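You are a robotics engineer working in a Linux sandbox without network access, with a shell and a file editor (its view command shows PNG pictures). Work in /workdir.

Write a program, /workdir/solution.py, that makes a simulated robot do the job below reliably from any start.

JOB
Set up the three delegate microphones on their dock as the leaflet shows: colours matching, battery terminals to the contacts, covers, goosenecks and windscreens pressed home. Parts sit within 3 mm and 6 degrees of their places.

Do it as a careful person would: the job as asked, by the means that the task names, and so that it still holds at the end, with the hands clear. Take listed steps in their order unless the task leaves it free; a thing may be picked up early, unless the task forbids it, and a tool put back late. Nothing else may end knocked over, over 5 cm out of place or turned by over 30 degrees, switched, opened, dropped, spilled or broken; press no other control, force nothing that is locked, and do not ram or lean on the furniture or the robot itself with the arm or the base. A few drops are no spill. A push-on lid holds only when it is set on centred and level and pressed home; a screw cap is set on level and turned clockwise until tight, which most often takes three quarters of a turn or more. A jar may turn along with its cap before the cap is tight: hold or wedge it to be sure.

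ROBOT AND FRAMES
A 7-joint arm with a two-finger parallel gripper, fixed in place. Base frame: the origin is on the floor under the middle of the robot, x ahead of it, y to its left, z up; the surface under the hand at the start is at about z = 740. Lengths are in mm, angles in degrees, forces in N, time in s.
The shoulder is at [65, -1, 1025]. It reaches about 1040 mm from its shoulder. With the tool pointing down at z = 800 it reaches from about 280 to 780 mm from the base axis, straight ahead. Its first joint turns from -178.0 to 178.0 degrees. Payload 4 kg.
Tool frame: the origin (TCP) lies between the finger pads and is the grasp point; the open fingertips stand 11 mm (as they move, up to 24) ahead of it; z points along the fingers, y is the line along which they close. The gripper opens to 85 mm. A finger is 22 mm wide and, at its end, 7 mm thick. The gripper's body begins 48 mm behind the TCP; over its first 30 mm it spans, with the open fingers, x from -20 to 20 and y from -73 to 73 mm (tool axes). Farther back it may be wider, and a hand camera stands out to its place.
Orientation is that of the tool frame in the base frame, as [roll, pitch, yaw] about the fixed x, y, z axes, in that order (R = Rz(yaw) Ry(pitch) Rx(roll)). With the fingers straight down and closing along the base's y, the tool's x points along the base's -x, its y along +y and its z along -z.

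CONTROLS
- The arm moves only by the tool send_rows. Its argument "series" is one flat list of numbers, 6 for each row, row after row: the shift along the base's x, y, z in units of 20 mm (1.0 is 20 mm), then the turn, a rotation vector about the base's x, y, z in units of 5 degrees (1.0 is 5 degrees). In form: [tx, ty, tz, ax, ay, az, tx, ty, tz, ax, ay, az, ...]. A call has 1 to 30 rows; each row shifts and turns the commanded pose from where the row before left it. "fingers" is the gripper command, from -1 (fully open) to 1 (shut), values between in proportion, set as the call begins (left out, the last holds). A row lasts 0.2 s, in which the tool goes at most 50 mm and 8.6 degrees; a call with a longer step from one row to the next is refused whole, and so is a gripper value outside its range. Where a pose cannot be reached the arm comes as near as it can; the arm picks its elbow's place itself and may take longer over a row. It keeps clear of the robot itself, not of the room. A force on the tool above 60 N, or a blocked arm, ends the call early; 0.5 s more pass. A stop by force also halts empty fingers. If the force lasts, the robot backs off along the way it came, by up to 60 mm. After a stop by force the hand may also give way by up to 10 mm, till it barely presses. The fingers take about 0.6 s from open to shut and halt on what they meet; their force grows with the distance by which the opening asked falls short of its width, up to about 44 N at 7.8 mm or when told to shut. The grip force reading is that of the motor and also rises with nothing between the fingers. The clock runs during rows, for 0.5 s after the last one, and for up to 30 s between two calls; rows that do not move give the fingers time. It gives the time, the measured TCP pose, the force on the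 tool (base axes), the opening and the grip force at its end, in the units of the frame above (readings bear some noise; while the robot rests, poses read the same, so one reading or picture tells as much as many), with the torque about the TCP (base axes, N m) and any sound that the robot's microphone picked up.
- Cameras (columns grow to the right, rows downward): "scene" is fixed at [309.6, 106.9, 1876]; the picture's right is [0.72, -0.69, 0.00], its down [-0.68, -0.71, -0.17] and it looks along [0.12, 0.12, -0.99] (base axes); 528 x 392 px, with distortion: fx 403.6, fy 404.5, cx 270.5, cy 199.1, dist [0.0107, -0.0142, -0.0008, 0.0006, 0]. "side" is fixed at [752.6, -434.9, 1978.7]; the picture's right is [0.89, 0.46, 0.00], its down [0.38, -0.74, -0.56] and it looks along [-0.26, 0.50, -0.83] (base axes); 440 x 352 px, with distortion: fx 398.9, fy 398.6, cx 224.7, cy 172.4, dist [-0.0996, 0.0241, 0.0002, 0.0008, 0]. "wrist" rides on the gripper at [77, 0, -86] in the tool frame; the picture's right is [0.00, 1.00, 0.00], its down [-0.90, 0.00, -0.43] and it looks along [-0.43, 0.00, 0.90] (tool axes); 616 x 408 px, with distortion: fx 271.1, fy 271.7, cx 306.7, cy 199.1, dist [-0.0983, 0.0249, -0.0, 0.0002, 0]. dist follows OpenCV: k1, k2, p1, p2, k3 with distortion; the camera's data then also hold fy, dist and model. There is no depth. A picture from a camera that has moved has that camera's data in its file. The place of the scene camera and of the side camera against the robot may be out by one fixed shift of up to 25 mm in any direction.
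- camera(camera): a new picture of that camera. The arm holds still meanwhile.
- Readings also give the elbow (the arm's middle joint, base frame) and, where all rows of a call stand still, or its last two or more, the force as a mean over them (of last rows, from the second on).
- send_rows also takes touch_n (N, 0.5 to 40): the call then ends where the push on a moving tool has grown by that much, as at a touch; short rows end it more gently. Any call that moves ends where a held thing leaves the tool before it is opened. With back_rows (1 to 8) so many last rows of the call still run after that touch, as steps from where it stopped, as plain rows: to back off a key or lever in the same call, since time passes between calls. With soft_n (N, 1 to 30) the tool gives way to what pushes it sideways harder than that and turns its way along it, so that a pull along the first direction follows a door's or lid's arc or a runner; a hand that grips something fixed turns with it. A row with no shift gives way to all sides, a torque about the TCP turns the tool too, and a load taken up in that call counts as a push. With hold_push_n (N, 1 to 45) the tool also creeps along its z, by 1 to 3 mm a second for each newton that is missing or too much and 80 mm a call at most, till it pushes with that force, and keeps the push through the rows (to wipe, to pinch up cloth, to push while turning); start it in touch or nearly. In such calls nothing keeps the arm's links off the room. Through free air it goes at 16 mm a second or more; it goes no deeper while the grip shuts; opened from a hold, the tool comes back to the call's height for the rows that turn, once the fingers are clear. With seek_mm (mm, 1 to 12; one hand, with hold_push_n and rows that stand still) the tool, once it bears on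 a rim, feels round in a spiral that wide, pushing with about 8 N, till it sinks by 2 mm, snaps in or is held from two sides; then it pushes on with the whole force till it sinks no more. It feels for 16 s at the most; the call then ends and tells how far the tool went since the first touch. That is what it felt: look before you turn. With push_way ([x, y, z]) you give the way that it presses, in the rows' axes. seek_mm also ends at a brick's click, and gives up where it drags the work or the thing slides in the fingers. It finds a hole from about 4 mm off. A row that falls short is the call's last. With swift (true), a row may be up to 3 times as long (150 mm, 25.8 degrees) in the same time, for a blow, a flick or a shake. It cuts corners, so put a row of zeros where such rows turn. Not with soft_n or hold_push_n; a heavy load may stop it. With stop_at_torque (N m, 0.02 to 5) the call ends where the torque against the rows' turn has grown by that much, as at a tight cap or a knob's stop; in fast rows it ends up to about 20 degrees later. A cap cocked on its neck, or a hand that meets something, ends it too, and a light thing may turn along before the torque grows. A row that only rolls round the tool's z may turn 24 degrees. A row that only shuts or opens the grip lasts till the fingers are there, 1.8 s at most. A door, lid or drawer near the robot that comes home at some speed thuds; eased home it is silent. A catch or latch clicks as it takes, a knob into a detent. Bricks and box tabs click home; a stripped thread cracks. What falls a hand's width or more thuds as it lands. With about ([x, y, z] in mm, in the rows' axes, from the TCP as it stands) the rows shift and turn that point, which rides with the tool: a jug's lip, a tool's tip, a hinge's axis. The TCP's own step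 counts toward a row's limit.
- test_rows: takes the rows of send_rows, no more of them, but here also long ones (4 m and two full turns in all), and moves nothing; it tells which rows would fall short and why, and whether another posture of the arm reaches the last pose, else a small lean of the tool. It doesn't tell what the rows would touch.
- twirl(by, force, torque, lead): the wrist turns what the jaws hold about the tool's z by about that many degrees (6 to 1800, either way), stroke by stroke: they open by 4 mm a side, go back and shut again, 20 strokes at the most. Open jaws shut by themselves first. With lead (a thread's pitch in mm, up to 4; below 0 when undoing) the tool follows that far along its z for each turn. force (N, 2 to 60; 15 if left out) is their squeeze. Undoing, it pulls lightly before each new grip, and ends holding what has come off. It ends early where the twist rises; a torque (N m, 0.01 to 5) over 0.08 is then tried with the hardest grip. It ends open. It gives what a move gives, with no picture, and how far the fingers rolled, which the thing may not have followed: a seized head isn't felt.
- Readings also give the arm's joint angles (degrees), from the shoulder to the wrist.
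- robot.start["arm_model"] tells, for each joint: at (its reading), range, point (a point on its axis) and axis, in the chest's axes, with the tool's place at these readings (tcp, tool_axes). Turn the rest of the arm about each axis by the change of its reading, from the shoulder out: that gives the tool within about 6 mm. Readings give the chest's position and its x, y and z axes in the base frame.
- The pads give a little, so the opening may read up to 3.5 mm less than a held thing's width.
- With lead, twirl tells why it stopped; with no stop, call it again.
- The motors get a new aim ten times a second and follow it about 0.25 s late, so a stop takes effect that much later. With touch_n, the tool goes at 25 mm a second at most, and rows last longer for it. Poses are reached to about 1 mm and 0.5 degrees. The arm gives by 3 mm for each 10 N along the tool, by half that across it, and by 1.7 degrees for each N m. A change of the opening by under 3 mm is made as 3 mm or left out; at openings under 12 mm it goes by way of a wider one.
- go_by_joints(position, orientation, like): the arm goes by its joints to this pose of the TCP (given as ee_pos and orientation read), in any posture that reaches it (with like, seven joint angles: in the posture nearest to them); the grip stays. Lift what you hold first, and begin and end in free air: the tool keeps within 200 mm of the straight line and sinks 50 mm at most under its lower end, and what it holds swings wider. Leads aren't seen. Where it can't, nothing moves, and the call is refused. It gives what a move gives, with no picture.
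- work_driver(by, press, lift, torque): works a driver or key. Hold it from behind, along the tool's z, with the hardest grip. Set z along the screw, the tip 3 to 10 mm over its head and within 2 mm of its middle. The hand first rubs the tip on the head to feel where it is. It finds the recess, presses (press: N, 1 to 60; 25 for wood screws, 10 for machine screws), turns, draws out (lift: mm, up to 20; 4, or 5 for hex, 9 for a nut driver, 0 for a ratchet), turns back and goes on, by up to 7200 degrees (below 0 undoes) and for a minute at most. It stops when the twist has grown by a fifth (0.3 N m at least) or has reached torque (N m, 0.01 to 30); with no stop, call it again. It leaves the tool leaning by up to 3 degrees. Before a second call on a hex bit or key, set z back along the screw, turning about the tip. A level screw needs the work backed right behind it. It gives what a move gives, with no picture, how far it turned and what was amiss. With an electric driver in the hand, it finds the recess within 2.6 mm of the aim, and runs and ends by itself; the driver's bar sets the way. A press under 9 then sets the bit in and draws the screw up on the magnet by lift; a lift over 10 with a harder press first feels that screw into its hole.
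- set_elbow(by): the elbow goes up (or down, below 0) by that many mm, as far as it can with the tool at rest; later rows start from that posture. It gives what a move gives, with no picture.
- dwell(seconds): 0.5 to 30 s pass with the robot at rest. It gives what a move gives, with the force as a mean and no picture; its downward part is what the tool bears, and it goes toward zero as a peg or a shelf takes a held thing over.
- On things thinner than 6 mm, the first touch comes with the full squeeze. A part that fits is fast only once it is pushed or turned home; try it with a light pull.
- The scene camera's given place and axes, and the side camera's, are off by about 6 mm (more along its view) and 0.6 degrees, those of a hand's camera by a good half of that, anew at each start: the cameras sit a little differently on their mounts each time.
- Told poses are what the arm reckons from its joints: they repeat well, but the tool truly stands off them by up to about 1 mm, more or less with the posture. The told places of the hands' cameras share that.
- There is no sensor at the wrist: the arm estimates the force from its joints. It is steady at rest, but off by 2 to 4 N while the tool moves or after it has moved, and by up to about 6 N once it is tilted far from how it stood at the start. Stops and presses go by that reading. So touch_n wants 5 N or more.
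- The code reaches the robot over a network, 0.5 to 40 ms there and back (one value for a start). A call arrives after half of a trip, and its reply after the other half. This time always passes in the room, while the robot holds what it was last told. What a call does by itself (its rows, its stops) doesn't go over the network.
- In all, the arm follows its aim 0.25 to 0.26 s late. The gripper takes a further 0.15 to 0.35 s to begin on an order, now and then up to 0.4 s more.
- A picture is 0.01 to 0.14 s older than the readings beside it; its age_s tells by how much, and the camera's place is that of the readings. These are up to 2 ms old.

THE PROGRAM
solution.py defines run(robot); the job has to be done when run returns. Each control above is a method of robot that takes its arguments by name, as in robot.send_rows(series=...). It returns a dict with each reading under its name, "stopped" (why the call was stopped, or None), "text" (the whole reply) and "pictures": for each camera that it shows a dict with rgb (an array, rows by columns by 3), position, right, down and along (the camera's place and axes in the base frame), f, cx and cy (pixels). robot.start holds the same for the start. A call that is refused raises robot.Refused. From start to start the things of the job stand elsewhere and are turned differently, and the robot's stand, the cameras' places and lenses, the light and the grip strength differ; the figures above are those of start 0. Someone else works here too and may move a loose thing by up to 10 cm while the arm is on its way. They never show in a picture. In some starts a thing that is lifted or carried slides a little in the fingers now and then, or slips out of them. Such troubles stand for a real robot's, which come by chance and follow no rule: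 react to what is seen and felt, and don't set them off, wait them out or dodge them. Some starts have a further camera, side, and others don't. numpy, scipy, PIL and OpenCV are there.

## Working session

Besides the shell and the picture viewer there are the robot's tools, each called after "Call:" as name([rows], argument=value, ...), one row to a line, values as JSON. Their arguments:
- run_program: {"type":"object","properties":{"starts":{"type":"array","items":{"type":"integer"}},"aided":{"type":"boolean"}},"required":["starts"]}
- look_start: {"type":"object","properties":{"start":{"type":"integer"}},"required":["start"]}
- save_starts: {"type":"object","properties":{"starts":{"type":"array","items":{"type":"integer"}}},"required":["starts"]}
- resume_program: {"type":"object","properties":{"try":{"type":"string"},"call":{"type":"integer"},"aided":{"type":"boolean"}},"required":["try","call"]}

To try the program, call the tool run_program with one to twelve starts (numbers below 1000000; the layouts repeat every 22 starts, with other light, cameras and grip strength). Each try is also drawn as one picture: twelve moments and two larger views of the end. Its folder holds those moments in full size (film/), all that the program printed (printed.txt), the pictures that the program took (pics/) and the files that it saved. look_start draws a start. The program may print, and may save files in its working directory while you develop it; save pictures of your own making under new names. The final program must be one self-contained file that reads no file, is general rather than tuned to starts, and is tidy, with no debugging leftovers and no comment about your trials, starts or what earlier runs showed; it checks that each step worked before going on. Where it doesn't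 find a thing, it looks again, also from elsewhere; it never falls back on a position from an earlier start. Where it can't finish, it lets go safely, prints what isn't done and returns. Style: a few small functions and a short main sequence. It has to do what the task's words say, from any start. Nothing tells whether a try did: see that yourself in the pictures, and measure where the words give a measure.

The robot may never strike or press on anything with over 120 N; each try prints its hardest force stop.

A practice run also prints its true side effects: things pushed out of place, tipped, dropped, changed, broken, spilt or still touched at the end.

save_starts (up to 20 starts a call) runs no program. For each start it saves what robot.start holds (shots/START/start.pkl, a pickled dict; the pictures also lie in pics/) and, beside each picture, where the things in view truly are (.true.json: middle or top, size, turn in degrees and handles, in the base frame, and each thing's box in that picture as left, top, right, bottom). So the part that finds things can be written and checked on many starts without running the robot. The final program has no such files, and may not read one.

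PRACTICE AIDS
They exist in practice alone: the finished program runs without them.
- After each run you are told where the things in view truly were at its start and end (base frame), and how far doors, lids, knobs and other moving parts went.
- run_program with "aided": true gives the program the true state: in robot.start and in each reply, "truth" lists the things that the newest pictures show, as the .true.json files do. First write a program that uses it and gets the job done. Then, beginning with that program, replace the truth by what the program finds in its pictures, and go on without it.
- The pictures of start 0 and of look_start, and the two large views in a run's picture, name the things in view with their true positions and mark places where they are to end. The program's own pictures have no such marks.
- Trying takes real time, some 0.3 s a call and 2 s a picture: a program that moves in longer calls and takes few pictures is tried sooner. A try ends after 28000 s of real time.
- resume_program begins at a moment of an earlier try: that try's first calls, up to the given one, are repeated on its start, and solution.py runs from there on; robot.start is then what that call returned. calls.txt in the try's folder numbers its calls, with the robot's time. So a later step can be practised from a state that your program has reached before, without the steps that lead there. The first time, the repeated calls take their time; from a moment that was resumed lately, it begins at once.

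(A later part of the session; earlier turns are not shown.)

```bash
cd /workdir && ls && ls src dev && wc -l src/* && cat mk.sh && cat src/a_geom.py src/b_models.py
```

```text
dev
mk.sh
pics
runs
shots
solution.py
src
start0
tab.py
v
dev:
Q.pkl
base0.py
c1.py
cal.pkl
core0.py
d1.py
d2.py
d3.py
dims.py
e1.py
e2.py
e3.py
e4.py
e5.py
h1.py
h2.py
h3.py
inv0.pkl
inv1.pkl
inv10.pkl
inv11.pkl
inv12.pkl
inv13.pkl
inv14.pkl
inv15.pkl
inv16.pkl
inv17.pkl
inv18.pkl
inv19.pkl
inv2.pkl
inv20.pkl
inv21.pkl
inv3.pkl
inv4.pkl
inv5.pkl
inv6.pkl
inv7.pkl
inv8.pkl
inv9.pkl
lg.py
m1.py
m2.py
m3.py
m4.py
meas.py
mont.py
off.py
rect.py
slide.py
state.py
sv.py
t1.py
t2.py
t3.py
t4.py
t5.py
t6.py
t7.py
t8.py
wrap.py

src:
a_geom.py
b_models.py
c_vision.py
d_search.py
e_plan.py
f_grasp.py
g_arm.py
h_survey.py
i_job.py
   66 src/a_geom.py
  171 src/b_models.py
  176 src/c_vision.py
  168 src/d_search.py
  114 src/e_plan.py
  211 src/f_grasp.py
  111 src/g_arm.py
  128 src/h_survey.py
  202 src/i_job.py
 1347 total
#!/bin/bash
# mk.sh: final build; mk.sh dev [extra files]: with logging
cd /workdir; if [ "$1" = dev ]; then shift; cat src/*.py dev/wrap.py "$@" > solution.py; else cat src/*.py > solution.py; fi; python -c "import ast;ast.parse(open('solution.py').read())"; wc -l solution.py
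"""Sets up three delegate microphones on their dock, guided by the wrist camera.

Every part has a model made of painted convex pieces. The models are fitted to the edges in the
pictures, on the table as well as in the hand, and they also serve to plan grasps and paths.
Lengths are in mm, angles in degrees, forces in N; poses are 4 x 4 matrices in the base frame.
"""
import itertools
from collections import namedtuple
from contextlib import suppress

import cv2
import numpy as np
from numpy.linalg import inv, norm
from scipy.spatial import ConvexHull
from scipy.spatial.transform import Rotation

TABLE = 740.0
COLOURS = ('red', 'green', 'blue')


class Trouble(Exception):
    """A step did not go as planned."""


# ---------------------------------------------------------------- poses

def motion(vector):
    """The pose given by a shift and a rotation vector."""
    pose = np.eye(4)
    pose[:3, :3] = cv2.Rodrigues(np.radians(np.array(vector[3:], float)))[0]
    pose[:3, 3] = vector[:3]
    return pose


def frame(x=0, y=0, z=0, roll=0, pitch=0, yaw=0):
    return motion([x, y, z, 0, 0, yaw]) @ motion([0, 0, 0, 0, pitch, 0]) @ motion([0, 0, 0, roll, 0, 0])


def apply(pose, points):
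    return np.asarray(points, float) @ pose[:3, :3].T + pose[:3, 3]


def step_between(start, end):
    """Shift and rotation vector, in base axes, that lead from one pose to another."""
    turn = Rotation.from_matrix(end[:3, :3] @ start[:3, :3].T).as_rotvec(degrees=True)
    return np.r_[end[:3, 3] - start[:3, 3], turn]


def stepped(pose, step):
    """The pose after a shift and a turn about its own origin, both in base axes."""
    result = motion(step)
    result[:3, :3] = result[:3, :3] @ pose[:3, :3]
    result[:3, 3] += pose[:3, 3]
    return result


def raised(pose, height):
    return frame(z=height) @ pose


def heading(vector):
    return np.degrees(np.arctan2(vector[1], vector[0]))


def angle(a, b):
    return np.degrees(np.arccos(np.clip(np.dot(a, b) / (norm(a) * norm(b)), -1, 1)))


# ---------------------------------------------------------------- models

HUES = {'red': 3, 'green': 205, 'blue': 125, 'purple': 69, 'wood': -54}
PAINTS = list(HUES) + ['pale', 'dark', 'dull', 'plain']


def block(width, length, bottom, top, x=0, y=0):
    return np.array(list(itertools.product((x - width / 2, x + width / 2),
                                           (y - length / 2, y + length / 2), (bottom, top))), float)


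def patch(width, length, height, x=0, y=0):
    return block(width, length, height - 0.05, height, x, y)


def turned(*rings, y=0):
    """A body of revolution about the z axis, from (radius, height) pairs."""
    around = np.linspace(0, 2 * np.pi, 28, endpoint=False)
    return np.array([(r * np.cos(a), y + r * np.sin(a), z) for r, z in rings for a in around])


def rounded(corners, radius):
    """A block with its edges rounded off."""
    ways = np.array([w for w in itertools.product((-1, 0, 1), repeat=3) if any(w)], float)
    inner = corners - radius * np.sign(corners - corners.mean(0))
    return (inner[:, None] + radius * ways / norm(ways, axis=1)[:, None]).reshape(-1, 3)


def edge_samples(hull):
    """Points along the edges of a convex hull: point, direction and the normals of both faces."""
    spacing = max(1.2, np.ptp(hull.points, axis=0).max() / 30)
    normals, samples = hull.equations[:, :3], []
    for face, others in enumerate(hull.neighbors):
        for corner, other in enumerate(others):
            if other > face and normals[face] @ normals[other] < 0.9999:
                a, b = hull.points[np.delete(hull.simplices[face], corner)]
                count = int(norm(b - a) / spacing + 0.85)
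                samples += [(a + (b - a) * (i + 0.5) / count, (b - a) / norm(b - a), normals[face], normals[other])
                            for i in range(count)]
    return np.array(samples)


class Shape:
    """Convex pieces, each given as (corner points, paint)."""

    def __init__(self, pieces):
        hulls = [ConvexHull(points) for points, _ in pieces]
        edges = [edge_samples(hull) for hull in hulls]
        self.edges = np.concatenate(edges)
        counts, flat = [len(e) for e in edges], [hull.volume < 0.2 * hull.area for hull in hulls]
        self.paints = np.repeat([PAINTS.index(paint) for _, paint in pieces], counts)
        outward = np.repeat(flat, counts) * np.sign(self.edges[:, 0, 2] - 1)
        self.probes = self.edges[:, 0] + np.outer(outward, [0, 0, 4])  # patches may be sunk
        self.solids = [np.unique(hull.equations.round(4), axis=0) for hull, thin in zip(hulls, flat) if not thin]
        self.pieces = [hull.points[hull.vertices] for hull in hulls]
        corners = np.concatenate(self.pieces)
        self.corners = corners[ConvexHull(corners).vertices]
        box = np.c_[np.r_[np.eye(3), -np.eye(3)], np.r_[-corners.max(0), corners.min(0)]]
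        self.bulk = np.r_[np.unique(ConvexHull(corners).equations.round(3), axis=0), box]
        self.centre, self.half = (corners.max(0) + corners.min(0)) / 2, np.ptp(corners, axis=0) / 2
        self.mark = self.pieces[0].mean(0)
        self.paint = PAINTS.index(pieces[0][1])
        self.mark_size = np.sqrt(np.prod(np.sort(np.ptp(self.pieces[0], axis=0))[1:]))


BAYS = {'red': -95, 'green': 0, 'blue': 95}
FOAM_GRIP = 24.0  # a tighter grip pinches the windscreen's hole


def dock_pieces(_):
    return ([(patch(50, 11, 23.2, x, -78.5), colour) for colour, x in BAYS.items()]
            + [(block(290, 175, 0, 23), 'pale')]
            + [(patch(60.4 + 2 * lip, 142.4 + 2 * lip, 21 + lip, x, 4.5), 'plain')
               for x in BAYS.values() for lip in (0, 2)])


def rack_pieces(_):
    return [(block(210, 120, 0, 30), 'wood')]


def leaflet_pieces(_):
    slope = frame(roll=60, z=6)
    sheet = apply(slope, patch(410, 295, 0, 0, 147.5))
    drawings = [(apply(slope, patch(25, 65, 0.1, 102.4 + 37.2 * i, 43.8)), colour) for i, colour in enumerate(COLOURS)]
    return drawings + [(np.r_[sheet, sheet * [1, 1, 0]], 'pale')]


def unit_pieces(colour):
    return [(block(58, 140, 0, 35.7), colour), (block(34.2, 14, 35.6, 36.7, 0, -43.7), 'dull'),
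            (patch(52.1, 63.1, 35.6, 0, 1.9), 'plain'), (patch(28.8, 50.7, 31.9, 0, 1.9), 'plain'),
            (patch(51, 4.9, 35.6, 0, -60.3), 'plain'), (turned((9.9, 35.9), (9.9, 36), y=52), 'dull'),
            (turned((6.9, 36.3), (6.9, 36.4), y=52), 'plain')]


def battery_pieces(_):
    body = rounded(block(26.4, 44, 0, 17.6, 0, -2), 1.6)
    return [(np.maximum(body, [-99, 10.5, -99]), 'purple'), (np.minimum(body, [99, 10.5, 99]), 'pale')]


def cover_pieces(colour):
    return [(block(50, 61, 0, 3.5), colour), (rounded(block(8, 34, 2, 14.4), 1.6), 'dull')]


def gooseneck_pieces(colour):
    return [(turned((8.8, 23.7), (8.8, 47.7), (5.3, 55)), colour), (turned((6, 0), (6, 23.7)), 'plain'),
            (turned((3.9, 55), (3.9, 127)), 'dark'), (turned((3.9, 127), (7.5, 131), (7.5, 141)), colour),
            (turned((5, 141), (5, 162.5), (3.7, 165)), 'plain')]


def windscreen_pieces(colour):
    dome = [(13 * np.cos(a), 24 + 13 * np.sin(a)) for a in np.radians([0, 18, 36, 54, 72, 86])]
    return [(turned((11.4, 0), (13, 3.2), *dome), colour), (turned((5.6, -0.05), (5.6, 0)), 'plain')]


def plate_pieces(colour):
    return [(block(48, 3.2, 36, 44.2), colour), (block(48, 3.2, 0, 36), 'plain')]


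def finger_reach(opening):
    """How far the fingertips stand ahead of the TCP."""
    return np.interp(opening, [0, 8, 26, 43, 64, 85], [23.9, 24.5, 24.0, 22.3, 17.9, 11.2])


def hand_solids(opening):
    """The fingers and the palm in the tool frame, a little oversize, as they hide things from the camera."""
    tip, gap = finger_reach(opening), opening / 2
    outlines = [[(12, gap - 1, tip + 1), (12, gap + 8, tip + 1), (12, gap - 1, tip - 55), (12, gap + 8, tip - 55)],
                [(12, gap + 6, tip - 15), (12, gap + 14, tip - 17), (12, gap + 22, tip - 50), (12, gap + 2, tip - 55)],
                [(19, gap - 1, tip - 46), (15, gap + 27, tip - 47), (15, 68, -78), (20, 6, -80)]]
    pieces = [[(side * x, finger * y, z) for x, y, z in outline for side in (-1, 1)]
              for outline in outlines for finger in (-1, 1)]
    return [ConvexHull(points).equations for points in pieces + [block(62, 76, -130, -62)]]


class Thing:
    """A thing of the job, with its latest known pose. A part belongs on its `host`.

    `gripped` is its shape between the fingers, `origin` the pose from which it was last taken.
    """
    MODELS = {'dock': dock_pieces, 'rack': rack_pieces, 'leaflet': leaflet_pieces, 'unit': unit_pieces,
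              'battery': battery_pieces, 'cover': cover_pieces, 'gooseneck': gooseneck_pieces,
              'windscreen': windscreen_pieces, 'plate': plate_pieces}

    def __init__(self, kind, colour=None, host=None):
        self.kind, self.colour, self.host = kind, colour, host
        pieces = self.MODELS[kind](colour)
        self.shape = self.gripped = Shape(pieces)
        if kind == 'windscreen':
            self.gripped = Shape([(points * [1, FOAM_GRIP / 26, 1], paint) for points, paint in pieces])
        self.pose, self.origin, self.found_at = None, None, None
        self.lost, self.done, self.failed_grasps, self.insertions = False, False, [], 0

    def __str__(self):
        return f'{self.kind} ({self.colour})' if self.colour else self.kind

    @property
    def centre(self):
        return apply(self.pose, self.shape.centre)


def besides(things, *left_out):
    """The things whose place is known, but for some."""
    return [thing for thing in things if thing.pose is not None and thing not in left_out]


def around(part, things):
    """The things that may hide a part; a battery shows even when it has sunk into a unit."""
    return [thing for thing in besides(things, part)
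            if not thing.lost and (part.kind, thing.kind) != ('battery', 'unit')]
```

```bash
cd /workdir && cat src/c_vision.py src/d_search.py
```

```text
# ---------------------------------------------------------------- pictures

def paint_maps(rgb):
    """How much each pixel looks like each of PAINTS, from 0 to 1."""
    smooth = cv2.GaussianBlur(rgb, (0, 0), 0.7)
    level = np.log(smooth + 10)
    a, b = level[..., 0] - level[..., 1] + 0.03, level[..., 2] - level[..., 1] + 0.05
    maps = []
    for hue in np.radians(list(HUES.values())):
        along, across = a * np.cos(hue) + b * np.sin(hue), np.abs(b * np.cos(hue) - a * np.sin(hue))
        maps.append(np.clip((along - 1.2 * across - 0.12) / 0.16, 0, 1))
    grey = np.clip((0.4 - np.hypot(a, b)) / 0.2, 0, 1)
    dark, dull = np.clip((110 - smooth.max(2)) / 70, 0, 1), np.clip(1 - np.ptp(smooth, axis=2) / 70, 0, 1)
    maps += [grey * (1 - dark ** 2) * np.clip((b + 0.15) / 0.25, 0, 1), dark, dull, 0 * dark]
    return np.dstack(maps).astype(np.float32)


class View:
    """A wrist picture. `mount` corrects the told place of the camera; it is shared by all views."""
    mount = np.eye(4)

    def __init__(self, picture, tool, opening):
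        left, _, right = np.linalg.svd(np.array([picture['right'], picture['down'], picture['along']]).T)
        self.told = frame(*picture['position'])
        self.told[:3, :3] = left @ right
        self.tool, self.hand = tool, hand_solids(opening)
        self.focal = np.array([picture['f'], picture.get('fy', picture['f'])])
        self.middle = np.array([picture['cx'], picture['cy']])
        self.lens = np.array(picture.get('dist', [0] * 5), float)
        self.rgb = cv2.GaussianBlur(np.float32(picture['rgb']), (0, 0), 0.5)
        self.maps = paint_maps(np.float32(picture['rgb']))
        self.size = np.array(self.rgb.shape[1::-1])

    @property
    def camera(self):
        return self.told @ View.mount

    def pixels(self, points):
        """Where points of the camera frame show; those far out of view come out far off the picture."""
        flat = np.clip(points[..., :2] / np.maximum(points[..., 2:], 1e-3), -3, 3)
        (k1, k2), skew = self.lens[:2], self.lens[3:1:-1]
        r2 = np.sum(flat ** 2, -1, keepdims=True)
        flat = flat * (1 + k1 * r2 + k2 * r2 ** 2 + 2 * (flat @ skew)[..., None]) + r2 * skew
        return flat * self.focal + self.middle

    def project(self, points):
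        return self.pixels(apply(inv(self.camera), points))

    def on_level(self, pixels, height):
        """The points at a given height that show at these pixels."""
        flat = ((np.array(pixels, float) - self.middle) / self.focal).reshape(-1, 1, 2)
        flat = cv2.undistortPoints(flat, np.eye(3), self.lens)[:, 0]
        rays = np.c_[flat, np.ones(len(flat))] @ self.camera[:3, :3].T
        eye = self.camera[:3, 3]
        return eye + rays * (height - eye[2]) / np.minimum(rays[:, 2:], -0.05)

    def contains(self, pixels, border=3):
        return np.all((pixels >= border) & (pixels < self.size - border), -1)

    def paint_at(self, pixels, paints):
        cells = np.clip(np.rint(pixels).astype(int), 0, self.size - 1)
        return self.maps[cells[..., 1], cells[..., 0], paints]

    def hidden(self, points, things):
        """Which points the hand or any of the things keeps from the camera."""
        eye = self.camera[:3, 3]
        result = blocked(eye, points, self.tool, self.hand)
        for thing in things:
            result |= blocked(eye, points, thing.pose, thing.shape.solids)
        return result


def blocked(eye, points, pose, solids):
    """Which of the lines from the eye to the points pass through one of the convex solids."""
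    to_local = inv(pose)
    eye, points = apply(to_local, eye), apply(to_local, points)
    result = np.zeros(len(points), bool)
    for planes in solids:
        start, rate = planes[:, :3] @ eye + planes[:, 3] + 0.4, (points - eye) @ planes[:, :3].T + 1e-9
        crossing = -start / rate
        result |= np.where(rate < 0, crossing, 0).max(1) < np.where(rate > 0, crossing, 1).min(1).clip(max=1)
    return result


Outline = namedtuple('Outline', 'points pixels normals paints')


def outline(shape, view, sight, others=None):
    """The edges of a shape as seen at `sight`, its pose in the camera frame; normals point outward.

    With `others`, what they, the hand or the shape itself hide is left out and creases are added.
    """
    eye = inv(sight)[:3, 3]
    points, ways, face1, face2 = shape.edges.transpose(1, 0, 2)
    front1, front2 = (np.sum(face * (eye - points), 1) > 0 for face in (face1, face2))
    rim = front1 != front2
    keep = rim.copy()
    if others is not None:
        keep |= front1 & front2 & (np.sum(face1 * face2, 1) < 0.3)
        keep[keep] = view.contains(view.pixels(apply(sight, points[keep])))
        keep[keep] = ~blocked(eye, shape.probes[keep], np.eye(4), shape.solids)
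        keep[keep] = ~view.hidden(apply(view.camera @ sight, points[keep]), others)
    points = points[keep]
    pixels = view.pixels(apply(sight, points))
    along = view.pixels(apply(sight, points + 0.1 * ways[keep])) - pixels
    normals = along[:, ::-1] * [1, -1] / (norm(along, axis=1)[:, None] + 1e-9)
    outward = view.pixels(apply(sight, points + 0.1 * (face1 + face2)[keep])) - pixels
    normals *= np.sign(np.sum(normals * outward, 1))[:, None]
    return Outline(points, pixels, normals, np.where(rim, shape.paints, PAINTS.index('plain'))[keep])


def contrast(view, line, margin, shifts=np.zeros((1, 2))):
    """How well the paints lie inside an outline and not outside it, for each shift of the outline."""
    pixels = line.pixels + shifts[:, None]
    drop = (view.paint_at(pixels - margin * line.normals, line.paints)
            - view.paint_at(pixels + margin * line.normals, line.paints)) * view.contains(pixels)
    paints = set(line.paints) - {PAINTS.index('plain')}
    return sum(drop[:, line.paints == paint].mean(1) for paint in paints) / max(len(paints), 1) + 0 * shifts[:, 0]


def nearest_edges(view, line, reach):
    """For each outline point, the likeliest edge along its normal: pixel and confidence."""
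    offsets = np.arange(-reach - 2, reach + 2.1, 0.5)
    spots = np.float32(line.pixels[:, None] + offsets[:, None] * line.normals[:, None])
    side = np.float32(line.normals[:, None, ::-1] * [1, -1])
    colours = sum(cv2.remap(view.rgb, spots + k * side, None, cv2.INTER_CUBIC) for k in (-1, 0, 1)) / 3
    slope = norm(colours[:, 4:] - colours[:, :-4], axis=2)[:, 1:-1]
    paint = view.paint_at(spots, line.paints[:, None])
    drop = (paint[:, :-8] - paint[:, 8:]).clip(0, 1)
    before, here, after, offsets = slope[:, :-2], slope[:, 1:-1], slope[:, 2:], offsets[4:-4]
    trust = np.tanh(here / 30) * (0.4 + 0.6 * drop) * ((here >= before) & (here >= after) & (here > 7))
    best = np.arange(len(spots)), np.argmax(trust * np.exp(-(offsets / reach) ** 2), 1)
    fine = 0.25 * (before - after)[best] / np.minimum((before - 2 * here + after)[best], -1e-6)
    return line.pixels + (offsets[best[1]] + fine.clip(-0.5, 0.5))[:, None] * line.normals, trust[best]


def adjust(shape, views, sight, spread, others, reaches):
    """Find the numbers x for which the shape at sight(x, i) lies on the edges of each view i.

    `spread` tells how far each number may be from zero. Also gives the share of the outline that fits.
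    """
    x, spread, support = np.zeros(len(spread)), np.array(spread, float), 0.0
    for reach in reaches:
        lines = [(i, outline(shape, view, sight(x, i), others)) for i, view in enumerate(views)]
        matches = [(i, line, *nearest_edges(views[i], line, reach)) for i, line in lines if len(line.points)]
        if not matches:
            return x, 0.0

        def misses(x):
            return np.concatenate([np.sum((views[i].pixels(apply(sight(x, i), line.points)) - edges) * line.normals, 1)
                                   for i, line, edges, _ in matches])

        trust = np.concatenate([match[3] for match in matches])
        miss = misses(x)
        slopes = np.array([(misses(x + nudge) - miss) / 0.01 for nudge in 0.01 * np.eye(len(x))]).T
        change = np.zeros(len(x))
        for _ in range(4):
            weights = trust / (1 + ((miss + slopes @ change) / (0.35 * reach)) ** 2) ** 2 * (1.5 / reach) ** 2
            change = -np.linalg.solve(slopes.T @ (slopes * weights[:, None]) + np.diag(spread ** -2),
                                      slopes.T @ (weights * miss) + x / spread ** 2)
        x = x + change
        support = np.mean((trust > 0.12) & (np.abs(miss + slopes @ change) < 0.7))
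    return x, support


def fit(shape, views, pose, spread, others, axes=None, reaches=(8, 5, 3, 2, 1.5, 1.5)):
    """The pose near `pose` that suits the views best, and its support.

    `spread` holds the likely shifts and turns about `axes`, by default the base axes at the shape's centre.
    """
    axes = frame(*apply(pose, shape.centre)) if axes is None else axes
    local, cameras = inv(axes) @ pose, [inv(view.camera) @ axes for view in views]
    x, support = adjust(shape, views, lambda x, i: cameras[i] @ motion(x) @ local, spread, others, reaches)
    return axes @ motion(x) @ local, support


# ---------------------------------------------------------------- finding things

FLAT, FREE = (10, 10, 0.3, 0.1, 0.1, 10), (10, 10, 10, 15, 15, 15)
SHIFTS = np.array(list(itertools.product(range(-5, 6), repeat=2)))


def stray_paint(thing, view, others):
    """A half-size map of where the thing's colour shows in spots of its size that no other thing accounts for."""
    paint = view.maps[..., thing.shape.paint].copy()
    for other in others:
        alike = (other.shape.paints == thing.shape.paint) | (other.kind == 'leaflet')
        points = apply(inv(view.camera) @ other.pose, other.shape.edges[alike, 0])
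        if np.any(points[:, 2] > 30):
            hull = cv2.convexHull(np.int32(view.pixels(points[points[:, 2] > 30])))
            cv2.polylines(cv2.fillConvexPoly(paint, hull, 0), [hull], True, 0, 5)
    paint = cv2.resize(paint, None, fx=0.5, fy=0.5, interpolation=cv2.INTER_AREA)
    size = thing.shape.mark_size * view.focal[0] / max(view.camera[2, 3] - TABLE - 15, 80)
    return cv2.GaussianBlur(paint, (0, 0), 0.16 * size) - cv2.GaussianBlur(paint, (0, 0), 0.4 * size)


def peaks(strength):
    """The peaks of a half-size map, as (strength, pixel)."""
    rows, columns = np.nonzero((strength == cv2.dilate(strength, np.ones((7, 7)))) & (strength > 0.06))
    return list(zip(strength[rows, columns], np.c_[columns, rows] * 2 + 0.5))


def best_first(rated):
    return sorted(rated, key=lambda item: -item[0])


def slide(shape, view, pose):
    """Slide the shape's outline about the picture; gives the best score and the pixel where its mark then is."""
    place = apply(pose, shape.mark)
    stride = max(1.5, max(3, shape.mark_size / 12) * view.focal[0] / norm(place - view.camera[:3, 3]))
    line = outline(shape, view, inv(view.camera) @ pose)
    scores = contrast(view, Outline(*(part[::len(part) // 90 + 1] for part in line)), stride, stride * SHIFTS)
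    return scores.max(), view.project(place) + stride * SHIFTS[scores.argmax()]


def headings(shape, rest, place):
    """A resting pose with its mark at a place, turned all the way round."""
    start = frame(*-apply(rest, shape.mark)) @ rest
    count = 24 + 2 * int(norm(shape.half) / 4)
    return [frame(*place, yaw=yaw) @ start for yaw in np.linspace(0, 360, count, endpoint=False)]


def likeness(shape, views, pose, others):
    """How clearly the shape's paints end at its outline; a shape that is barely in view scores low."""
    total, weight = 0, 0.3
    for view in views:
        sight = inv(view.camera) @ pose
        line = outline(shape, view, sight, others)
        share = min(1, len(line.points) / max(len(outline(shape, view, sight).points), 1)) ** 2
        margin = 1.3 + 0.5 * view.focal[0] / max(norm(sight[:3, 3]), 100)
        total, weight = total + share * contrast(view, line, margin)[0], weight + share
    return total / weight


Match = namedtuple('Match', 'score pose support likeness')


def match(shape, views, guess, spread, others, reach=8):
    """Fit a shape near a guess and rate the result. Nothing can lie in the table or in another thing."""
    views = [view for view in views if view.contains(view.project(apply(guess, shape.centre)), -50)]
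    pose, support = fit(shape, views, guess, spread, others, reaches=np.geomspace(reach + shape.mark_size / 20, 1.7, 6))
    centre, alike = np.r_[apply(pose, shape.centre), 1], likeness(shape, views, pose, others)
    buried = (apply(pose, shape.corners)[:, 2].min() < TABLE - 5
              or any(np.max(other.shape.bulk @ inv(other.pose) @ centre) < -min(other.shape.half) * 0.3
                     for other in others if other.kind != 'gooseneck'))
    return Match(0 if buried else support * (0.5 + alike), pose, support, alike)


def search(thing, views, others, rest):
    """The matches of a thing that lies on the table in a given resting pose."""
    shape, tried, guesses = thing.shape, [], []
    height = apply(rest, shape.mark)[2]
    for _, pixel, view in best_first((*peak, view) for view in views for peak in peaks(stray_paint(thing, view, others))):
        place = view.on_level(pixel, height)[0]
        fresh = sum(norm(place - other) < shape.mark_size / 2 for other in tried) < 2
        if fresh and len(tried) < 60 and norm(place - view.camera[:3, 3]) < 800:
            tried.append(place)
            found = best_first((*slide(shape, view, pose), pose) for pose in headings(shape, rest, place))
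            rival = next(f for f in found if norm(step_between(found[0][2], f[2])[3:]) > 100)
            guesses += [(score, frame(*view.on_level(pixel, height)[0] - place) @ pose)
                        for score, pixel, pose in (found[0], rival)]
    return [match(shape, views, pose, FLAT, others, 4) for score, pose in best_first(guesses)[:12] if score > 0.2]


def sightings(thing, views, others):
    """The likeliest places in space at which the views agree on stray paint of the thing's colour."""
    maps, rated, places = [stray_paint(thing, view, others) for view in views], [], []
    for view, strength in zip(views, maps):
        for _, pixel in best_first(peaks(strength))[:8]:
            ray = np.linspace(view.on_level(pixel, TABLE)[0], view.on_level(pixel, TABLE + 90)[0], 30)
            votes, voters = 0, 1
            for witness, marks in zip(views, maps):
                pixels = witness.project(ray)
                seen = witness.contains(pixels) & ~witness.hidden(ray, [])
                columns, rows = np.int32(pixels.T / 2) * seen
                votes, voters = votes + seen * np.sqrt(marks[rows, columns].clip(0)), voters + seen
            rated.append((np.max(votes / voters), ray[np.argmax(votes / voters)]))
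    for _, place in best_first(rated):
        if all(norm(place - other) > thing.shape.mark_size / 2 + 10 for other in places):
            places.append(place)
    return places[:3]


def meeting_point(views, pixels):
    """The point nearest to the lines of sight through one pixel of each view."""
    eyes = [view.camera[:3, 3] for view in views]
    rays = [view.on_level(pixel, TABLE)[0] - eye for view, pixel, eye in zip(views, pixels, eyes)]
    across = [np.eye(3) - np.outer(ray, ray) / (ray @ ray) for ray in rays]
    return np.linalg.solve(sum(across), sum(a @ eye for a, eye in zip(across, eyes)))


def hunt(thing, views, others, place, attitudes):
    """The matches of a thing that lies in any of the attitudes, with its mark near a place."""
    shape, found, guesses = thing.shape, [], []
    views = [view for view in views if view.contains(view.project(place)) and not view.hidden(place[None], [])[0]]
    views = sorted(views, key=lambda view: norm(view.camera[:3, 3] - place))[:3]
    if len(views) < 2:
        return []
    for pose in (pose for attitude in attitudes for pose in headings(shape, attitude, place)):
        scores, pixels = zip(*(slide(shape, view, pose) for view in views))
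        found.append((np.mean(scores), pose, pixels))
    for _, pose, pixels in best_first(found):
        pose = frame(*meeting_point(views, pixels) - place) @ pose
        if (apply(pose, shape.corners)[:, 2].min() > TABLE - 12
                and all(norm(step_between(pose, other)[3:]) > 25 for other in guesses)):
            guesses.append(pose)
            if len(guesses) == 24:
                break
    return [match(shape, views, pose, FREE, others) for pose in guesses]


def calibrate(dock, views):
    """Work out how the camera sits on the hand, from views of the dock taken all round."""
    axes = frame(*dock.centre)
    local, cameras = inv(axes) @ dock.pose, [inv(view.camera) @ axes for view in views]

    def sight(x, i):
        return inv(motion(x[:6] + x[12 + 6 * i:18 + 6 * i])) @ cameras[i] @ motion(x[6:12]) @ local

    spread = [4, 4, 4, 0.5, 0.5, 0.5, 8, 8, 0.3, 0.02, 0.02, 3] + [0.3, 0.3, 0.3, 0.1, 0.1, 0.1] * len(views)
    x, support = adjust(dock.shape, views, sight, spread, [], (12, 9, 6, 4, 3, 2, 1.5, 1.5))
    View.mount, dock.pose = View.mount @ motion(x[:6]), axes @ motion(x[6:12]) @ local
    return support


RACK_SEATS = {'gooseneck': frame(y=28, z=14.3), 'plate': frame(y=-35, z=16)}


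def seat_in_rack(rack, parts, views):
    """Work out which way round the rack stands and which colour stands in which of its seats."""
    def best_order(pose, kind):
        own = [part for part in parts if part.kind == kind]
        seats = [pose @ frame(x=x) @ RACK_SEATS[kind] for x in (-68, 0, 68)]
        scores = [[likeness(part.shape, views, seat, [rack]) for seat in seats] for part in own]
        order = max(itertools.permutations(range(3)), key=lambda o: sum(s[i] for s, i in zip(scores, o)))
        return [(score[i], part, seats[i]) for score, part, i in zip(scores, own, order)]

    options = [(pose, best_order(pose, 'gooseneck') + best_order(pose, 'plate'))
               for pose in (rack.pose, rack.pose @ frame(yaw=180))]
    rack.pose, seated = max(options, key=lambda option: sum(score for score, _, _ in option[1]))
    for _, part, seat in seated:
        part.pose = seat
```

```bash
cd /workdir && cat src/e_plan.py src/f_grasp.py
```

```text
# ---------------------------------------------------------------- reach and room

SHOULDER, UPPER_ARM, FOREARM, HAND = np.array([60.0, 0.0, 1025.0]), 420.8, 314.4, 309.5
NEAREST, FARTHEST = 252, 728


def forearm_frame(azimuth, radius, height):
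    """The frame at the wrist, with z along the forearm, when the elbow is up."""
    span = np.hypot(radius, height)
    bend = np.arccos(np.clip((span ** 2 + FOREARM ** 2 - UPPER_ARM ** 2) / (2 * span * FOREARM), -1, 1))
    pitch = 90 - np.degrees(np.arctan2(height, radius) - bend)
    return frame(*SHOULDER, yaw=azimuth) @ frame(radius, 0, height, pitch=pitch)


def posture(tool):
    """Azimuth, radius and height of the wrist about the shoulder, then the three angles of the wrist."""
    wrist = tool[:3, 3] - HAND * tool[:3, 2] - SHOULDER
    place = heading(wrist), np.hypot(*wrist[:2]), wrist[2]
    turn = forearm_frame(*place)[:3, :3].T @ tool[:3, :3]
    return np.array([*place, heading(turn[:, 2]), angle(turn[:, 2], [0, 0, 1]), heading(turn[2] * [1, -1, 0])])


def tool_at(place):
    """The inverse of posture()."""
    return forearm_frame(*place[:3]) @ frame(pitch=place[4], yaw=place[3]) @ frame(z=HAND, yaw=place[5] + 180)


def strain(tool):
    """How awkward a tool pose is for the arm; infinite where it is out of reach."""
    _, radius, height, swing, bend, roll = posture(tool)
    span = np.hypot(radius, height)
    if not (NEAREST <= span <= FARTHEST and 8 < bend < 113 and abs(swing) < 140):
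        return np.inf
    excess = np.array([(span - 690) / 25, (285 - span) / 20, (25 - bend) / 12, (bend - 98) / 10]).clip(0)
    return excess @ excess + (swing / 110) ** 2 + (roll / 145) ** 6


def within_reach(tool):
    """The pose shifted toward or away from the robot as far as it takes to reach it."""
    azimuth, radius, height = posture(tool)[:3]
    limits = np.sqrt(np.maximum(np.array([NEAREST + 1, FARTHEST - 1]) ** 2 - height ** 2, 0))
    return frame(*apply(frame(yaw=azimuth), [np.clip(radius, *limits) - radius, 0, 0])) @ tool


def hand_balls(opening):
    """The hand, its camera and the wrist as balls (x, y, z, radius) in the tool frame."""
    tip, gap = finger_reach(opening), opening / 2
    finger = [(x, gap + 3.5, tip - back, 3.5) for x in (-8, 0, 8) for back in (3, 9, 15)]
    finger += [(x, gap + radius, tip - back, radius) for x in (-4, 4) for back, radius in ((25, 7), (37, 9), (50, 13))]
    finger += [(0, 0.55 * gap + 31, -46, 17), (0, 53, -68, 20), (0, 20, -68, 20), (77, 24, -103, 22)]
    trunk = [(0, 0, -100, 40), (50, 0, -120, 25)] + [(0, 0, -back, 48) for back in range(145, 340, 45)]
    return np.array(finger + [(x, -y, z, radius) for x, y, z, radius in finger] + trunk)


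def part_balls(part, in_hand):
    """A held part as points along its edges, in the tool frame."""
    points = part.shape.edges[:, 0]
    points = points[np.unique((points / 9).round(), axis=0, return_index=True)[1]]
    return np.c_[apply(in_hand, points), np.ones(len(points))]


def clearance(tools, balls, things, floor=TABLE):
    """The least gap that the balls keep to the things and to the floor level, over all the tool poses."""
    points = np.concatenate([apply(tool, balls[:, :3]) for tool in tools])
    radii = np.tile(balls[:, 3], len(tools))
    gap = min(40, np.min(points[:, 2] - radii) - floor)
    for thing in things:
        near = norm(points - thing.centre, axis=1) - radii < norm(thing.shape.half) + gap
        if near.any():
            planes = thing.shape.bulk @ inv(thing.pose)
            gap = min(gap, np.min((points[near] @ planes[:, :3].T + planes[:, 3]).max(1) - radii[near]))
    return gap


def line_of(start, end, stride=15):
    """Poses along a straight move, without the first."""
    step = step_between(start, end)
    count = int(max(norm(step[:3]) / stride, norm(step[3:]) / 7.5)) + 1
    return [stepped(start, step * (i + 1) / count) for i in range(count)]


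def route(start, goal, roll, balls, things):
    """The lowest clear way: up, round the robot and down. `roll` is the present angle of the last joint."""
    def way(height, bow):
        ends = [within_reach(raised(tool, max(0, height - tool[2, 3]))) for tool in (start, goal)]
        a, b = map(posture, ends)
        a[5] += 360 * round((roll - a[5]) / 360)
        count = int(np.max(np.abs(b - a) / [3, 25, 25, 7, 7, 7]) + abs(bow) / 12) + 1
        corners = [within_reach(raised(start, rise)) for rise in np.arange(0, ends[0][2, 3] - start[2, 3], 25)]
        for share in np.r_[0, np.linspace(0, 1, count + 1), 1]:
            tool = tool_at(a + share * (b - a))
            tool[2, 3] = ends[0][2, 3] + share * (ends[1][2, 3] - ends[0][2, 3])
            aside = apply(frame(yaw=posture(tool)[0]), [bow * min(1, 5 * share, 5 - 5 * share), 0, 0])
            corners.append(within_reach(frame(*aside) @ tool))
        corners += [within_reach(raised(goal, rise)) for rise in np.arange(0, ends[1][2, 3] - goal[2, 3], 25)[::-1]]
        return corners + [goal]

    floor, options = TABLE + 38, []
    enough = min(14, clearance([start], balls, things) - 1, clearance([goal], balls, things) - 1)
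    for height in np.arange(min(start[2, 3], goal[2, 3]), 1260, 25):
        for bow in (0, -60, 60):
            corners = way(height, bow)
            poses = [pose for a, b in zip(corners, corners[1:]) for pose in line_of(a, b)]
            afield = [p for p in poses if min(norm((p - end)[:2, 3]) for end in (start, goal)) > 30]
            gap = min(clearance(poses, balls, things), clearance(afield, balls, [], floor) if afield else 40)
            if gap >= enough:
                return corners
            options.append((gap, corners))
    gap, corners = max(options, key=lambda option: option[0])
    if gap < 2:
        raise Trouble('no clear way')
    return corners


# ---------------------------------------------------------------- grasps

# A pinch closes along an axis of the part, about `centre`. The fingertips go below that by the first of
# `depths` that there is room for. A `final` pinch leaves the part free to go into its seat.
Pinch = namedtuple('Pinch', 'axis width centre depths final')
# A part sits at `seat` on its host, `sink` below the rim, and is past the rim once it is within `entered` of there.
# `spins` are the turns about z that look the same. `rests` are the (roll, pitch) at which it may be put down:
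# the usual one, then those that serve to turn it over.
Fitting = namedtuple('Fitting', 'host seat sink entered snaps spins rests pinches')
ROUND = range(0, 360, 20)
FITTINGS = {
    'unit': Fitting('dock', frame(0, 4.5, 13.5), 9.5, 4, False, [0], [(0, 0), (90, 0), (-90, 0), (0, 45), (0, -45)], [
        Pinch(0, 58, (0, 2, 18), (4, -3), True), Pinch(2, 35.7, (0, 2, 18), (0, -10), False),
        Pinch(0, 58, (0, 30, 18), (4, -3), False), Pinch(0, 58, (0, -30, 18), (4, -3), False)]),
    'battery': Fitting('unit', frame(0, 2, 14.2), 21.5, 17, False, [0], [(0, 0), (0, 90), (0, -90)], [
        Pinch(0, 26.4, (0, -1, 8.8), (1.5,), True), Pinch(1, 48, (0, 0, 8.8), (5, 0), False),
        *(Pinch(axis, width, (0, y, 8.8), (4, -2), False) for axis, width in ((0, 26.4), (2, 17.6)) for y in (-16, -2, 12))]),
    'cover': Fitting('unit', frame(0, 2, 32), 4, 6, True, [0, 180], [(0, 0), (0, 55), (0, -55), (55, 0), (-55, 0)], [
        Pinch(0, 8, (0, 0, 9), (3.8,), True), Pinch(0, 50, (0, 0, 1.8), (8, 3), False),
        Pinch(1, 61, (0, 0, 1.8), (8, 3), False), Pinch(2, 3.5, (19, 0, 1.8), (6,), False),
        Pinch(2, 3.5, (-19, 0, 1.8), (6,), False), Pinch(2, 3.5, (0, 25, 1.8), (5,), False),
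        Pinch(2, 3.5, (0, -25, 1.8), (5,), False)]),
    'gooseneck': Fitting('unit', frame(0, 52, 21), 16, 12, True, ROUND, [(0, 90)], [
        Pinch(1, 9.7, (0, 0, 153), (10.5, 4), True), Pinch(1, 7.8, (0, 0, 110), (6, 3), False),
        Pinch(1, 7.8, (0, 0, 72), (6, 3), False), Pinch(1, 17.6, (0, 0, 36), (6, 2), False)]),
    'windscreen': Fitting('gooseneck', frame(z=141), 24, 14, True, ROUND, [(0, 90), (0, 0)], [
        Pinch(1, 26, (0, 0, 18.5), (10.5, 5), True), Pinch(2, 37, (0, 0, 18.5), (9, 4), False)]),
    'plate': Fitting('unit', frame(0, -60.2, 22.2), 13.5, 10, False, [0, 180], [(90, 0), (-90, 0)], [
        Pinch(1, 3, (0, 0, 32), (12, 2), True), Pinch(0, 48, (0, 0, 32), (6, 2), True),
        Pinch(0, 48, (0, 0, 14), (6, 2), False), Pinch(2, 44.2, (0, 0, 22), (6, 2), False),
        Pinch(1, 3, (0, 0, 10), (10, 2), False)]),
}
TILTS = (0, 10, -10, 20, -20, 32, -32, 45, -45, 57, -57, 68, -68)
Grasp = namedtuple('Grasp', 'cost pinch opening tool in_hand')
Move = namedtuple('Move', 'cost grasp target host')
NO_MOVE = Move(np.inf, None, None, None)


def seats(part):
    """The poses at which a part is home. A plate that comes out of the rack keeps facing forward."""
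    fitting = FITTINGS[part.kind]
    bay = frame(x=BAYS[part.colour] if part.kind == 'unit' else 0)
    spins = [0] if part.kind == 'plate' and part.origin is None else fitting.spins
    return [part.host.pose @ bay @ fitting.seat @ frame(yaw=spin) for spin in spins]


def seat_under(part):
    """The seat that the part has entered, if any."""
    for seat in seats(part):
        step = step_between(seat, part.pose)
        if norm(step[:2]) < 3 and abs(step[2]) < FITTINGS[part.kind].entered and norm(step[3:5]) < 6 and abs(step[5]) < 11:
            return seat
    return None


def resting(thing, roll=0, pitch=0):
    """The pose of a thing that lies on the table, with its centre over the origin."""
    pose = frame(roll=roll, pitch=pitch)
    x, y, _ = apply(pose, thing.shape.centre)
    return frame(-x, -y, TABLE - apply(pose, thing.shape.corners)[:, 2].min()) @ pose


def attitudes(part):
    """Leans that, with every heading, cover all the ways in which a part may lie."""
    if FITTINGS[part.kind].spins is ROUND:
        return [frame(pitch=pitch) for pitch in np.arange(0, 181, 7.5 if part.kind == 'gooseneck' else 15)]
    return [frame(roll=roll, pitch=pitch) for pitch in range(-90, 91, 30)
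            for roll in (range(0, 360, 30) if abs(pitch) < 90 else [0])]


def spun(part, pose):
    """The poses that a round part may be said to have; when it lies, its y axis is level."""
    if FITTINGS[part.kind].spins is not ROUND:
        return [pose]
    if abs(pose[2, 2]) > 0.9:
        return [pose @ frame(yaw=spin) for spin in ROUND[:len(ROUND) // 2]]
    return [pose @ frame(yaw=heading(-pose[2, :2]))]


def squared(in_hand, pinch):
    """The pose in the hand once the closing pads have lined the part up and centred it."""
    axis = in_hand[:3, pinch.axis] * np.sign(in_hand[1, pinch.axis])
    centre = apply(in_hand, pinch.centre)
    turn = np.degrees(np.cross(axis, [0, 1, 0]))
    return stepped(frame(*centre), [0, -centre[1], 0, *turn]) @ frame(*-centre) @ in_hand


def approach(tool):
    """Where the hand waits and looks before it goes down to a grasp."""
    return within_reach(raised(tool @ frame(z=-20), 45))


def tilted(upright, pinch, tilt, depth, room):
    """A tool pose tilted about the line of the pinch, and how far the fingertips then reach past its centre.

    Where there is little room below, the part is taken with the lowest corner of the pads.
    """
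    sine, cosine = abs(np.sin(np.radians(tilt))), np.cos(np.radians(tilt))
    edge = 11 if depth < room or room > 22 * sine else room / (2 * sine)
    ahead = (min(depth, room) - edge * sine) / cosine
    tool = upright @ frame(pitch=tilt) @ frame(x=np.sign(tilt) * (11 - edge), z=ahead - finger_reach(pinch.width))
    return tool, ahead


def fitted(part, pose, pinch, tool, things):
    """The opening with which the hand can come down to a grasp and its cost, or None if there is no room."""
    floor = apply(pose, part.shape.corners)[:, 2].min()
    below = [thing for thing in things if apply(thing.pose, thing.shape.corners)[:, 2].max() < floor + 3]
    shut = hand_balls(pinch.width)
    if (clearance([tool], shut, below) < -1.5 or clearance([tool], shut[shut[:, 2] < -30], below) < 3
            or clearance([part.pose @ inv(pose) @ tool], shut[shut[:, 2] < -30], [part], -np.inf) < 2):
        return None
    for play in (20, 10):
        opening = min(85, pinch.width + play)
        gap = clearance(line_of(approach(tool), tool, 8), hand_balls(opening), besides(things, *below), -np.inf)
        if gap > 1.5:
            return opening, max(0, 12 - gap) / 6 + (20 - play) / 10
    return None


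def grasps(part, pose, pinch, things):
    """The ways to pinch the part at a pose that are within reach and leave room for the fingers."""
    floor = apply(pose, part.shape.corners)[:, 2].min()
    for own, flip, tilt in itertools.product(spun(part, pose), (1, -1), TILTS):
        across, centre = flip * own[:3, pinch.axis], apply(own, pinch.centre)
        if abs(across[2]) > 0.75:
            continue
        upright = frame(*centre, roll=180 - np.degrees(np.arcsin(across[2])), yaw=heading(across) + 90)
        for depth in pinch.depths:
            tool, ahead = tilted(upright, pinch, tilt, depth, centre[2] - floor - 0.5)
            cost = (max(strain(tool), strain(raised(tool, 25))) + abs(tilt) / 20 + 4 * abs(across[2])
                    + max(0, -ahead) / 2 + (pinch.depths[0] - depth) / 4
                    + 5 * sum(norm(step_between(tool, failed)) < 25 for failed in part.failed_grasps))
            if cost < np.inf and ahead > -9 and (room := fitted(part, own, pinch, tool, things)):
                yield Grasp(cost + room[1], pinch, room[0], tool, squared(inv(tool) @ own, pinch))
                break


def moves(part, choices, targets, things, host=None):
    """The grasps among the choices that also serve to put the part down at a target, roughly the best first."""
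    sink, options, ready = FITTINGS[part.kind].sink if host else 0, [], []
    for grasp, target in itertools.product(choices, targets):
        tool = target @ inv(grasp.in_hand)
        lean = angle(tool[:3, 2], [0, 0, -1])
        if lean > 105 or (host and lean > 35 and part.kind in ('unit', 'battery', 'cover')):
            continue
        cost = grasp.cost + max(strain(tool), strain(raised(tool, sink + 20))) + lean / 30
        if host and part.kind == 'windscreen' and tool[2, 0] > 0:
            cost += 4  # from above, the windscreen would hide the microphone from the camera
        if cost < np.inf:
            options.append(Move(cost, grasp, target, host))
    for move in sorted(options, key=lambda move: move.cost):
        while ready and ready[0].cost <= move.cost:
            yield ready.pop(0)
        tool, balls = move.target @ inv(move.grasp.in_hand), hand_balls(move.grasp.pinch.width + 8)
        if clearance([tool], balls, []) < -1.5 or clearance([tool], balls[balls[:, 2] < -30], []) < 3:
            continue
        gap = min(clearance(line_of(raised(tool, sink + 50), tool), balls, besides(things, host), -np.inf),
                  clearance([raised(tool, sink + 6)], balls, [host] if host else [], -np.inf) + 6)
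        if gap > 2:
            ready = sorted(ready + [move._replace(cost=move.cost + max(0, 15 - gap) / 5)], key=lambda move: move.cost)
    yield from ready


def free_spots(part, things):
    """A few handy places with room for the part, within the area in which things were found lying."""
    area = ConvexHull([thing.found_at[:2] for thing in things]).equations
    ball, others, rated = np.array([[0, 0, TABLE + 10, norm(part.shape.half)]]), besides(things, part), []
    for spot in np.mgrid[-200:800:25, -800:800:25].reshape(2, -1).T:
        inside = -np.max(area[:, :2] @ spot + area[:, 2])
        if inside > 0 and (room := clearance([frame(*spot)], ball, others, -np.inf)) > -0.3 * ball[0, 3]:
            awkward = abs(norm(spot - SHOULDER[:2]) - 480) / 6
            rated.append((room - awkward - max(0, ball[0, 3] + 20 - inside), spot))
    spots = []
    for _, spot in best_first(rated):
        if all(norm(spot - other) > 100 for other in spots):
            spots.append(spot)
    return spots[:4]


def stages(part, things):
    """Poses at which the part could be put down on the table."""
    poses = [frame(*spot, yaw=yaw) @ resting(part, *rest) for spot in free_spots(part, things)
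             for yaw in range(0, 360, 30) for rest in FITTINGS[part.kind].rests]
    balls = part_balls(part, np.eye(4))
    return [pose for pose in poses if clearance([pose], balls, besides(things, part), -np.inf) > 12]


def plan(part, things):
    """How to get the part to its seat or, if that is too awkward, to a place from which it is easier."""
    others, pinches = besides(things, part), FITTINGS[part.kind].pinches

    def direct(pose):
        choices = [grasp for pinch in pinches if pinch.final for grasp in grasps(part, pose, pinch, others)]
        return next(moves(part, choices, seats(part), others, part.host), NO_MOVE)

    best, seen = direct(part.pose), set()
    if best.cost > 8:
        choices = [grasp for pinch in pinches for grasp in grasps(part, part.pose, pinch, others)]
        for move in moves(part, sorted(choices, key=lambda grasp: grasp.cost)[:60], stages(part, things), others):
            if move.cost + 6 > best.cost:
                break
            if id(move.target) not in seen:
                seen.add(id(move.target))
                onward = min(direct(move.target).cost, 20 + angle(move.target[:3, 2], [0, 0, 1]) / 9)
                best = min(best, move._replace(cost=move.cost + onward + 2), key=lambda option: option.cost)
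    if best is NO_MOVE:
        raise Trouble('there is no way to take it')
    return best
```

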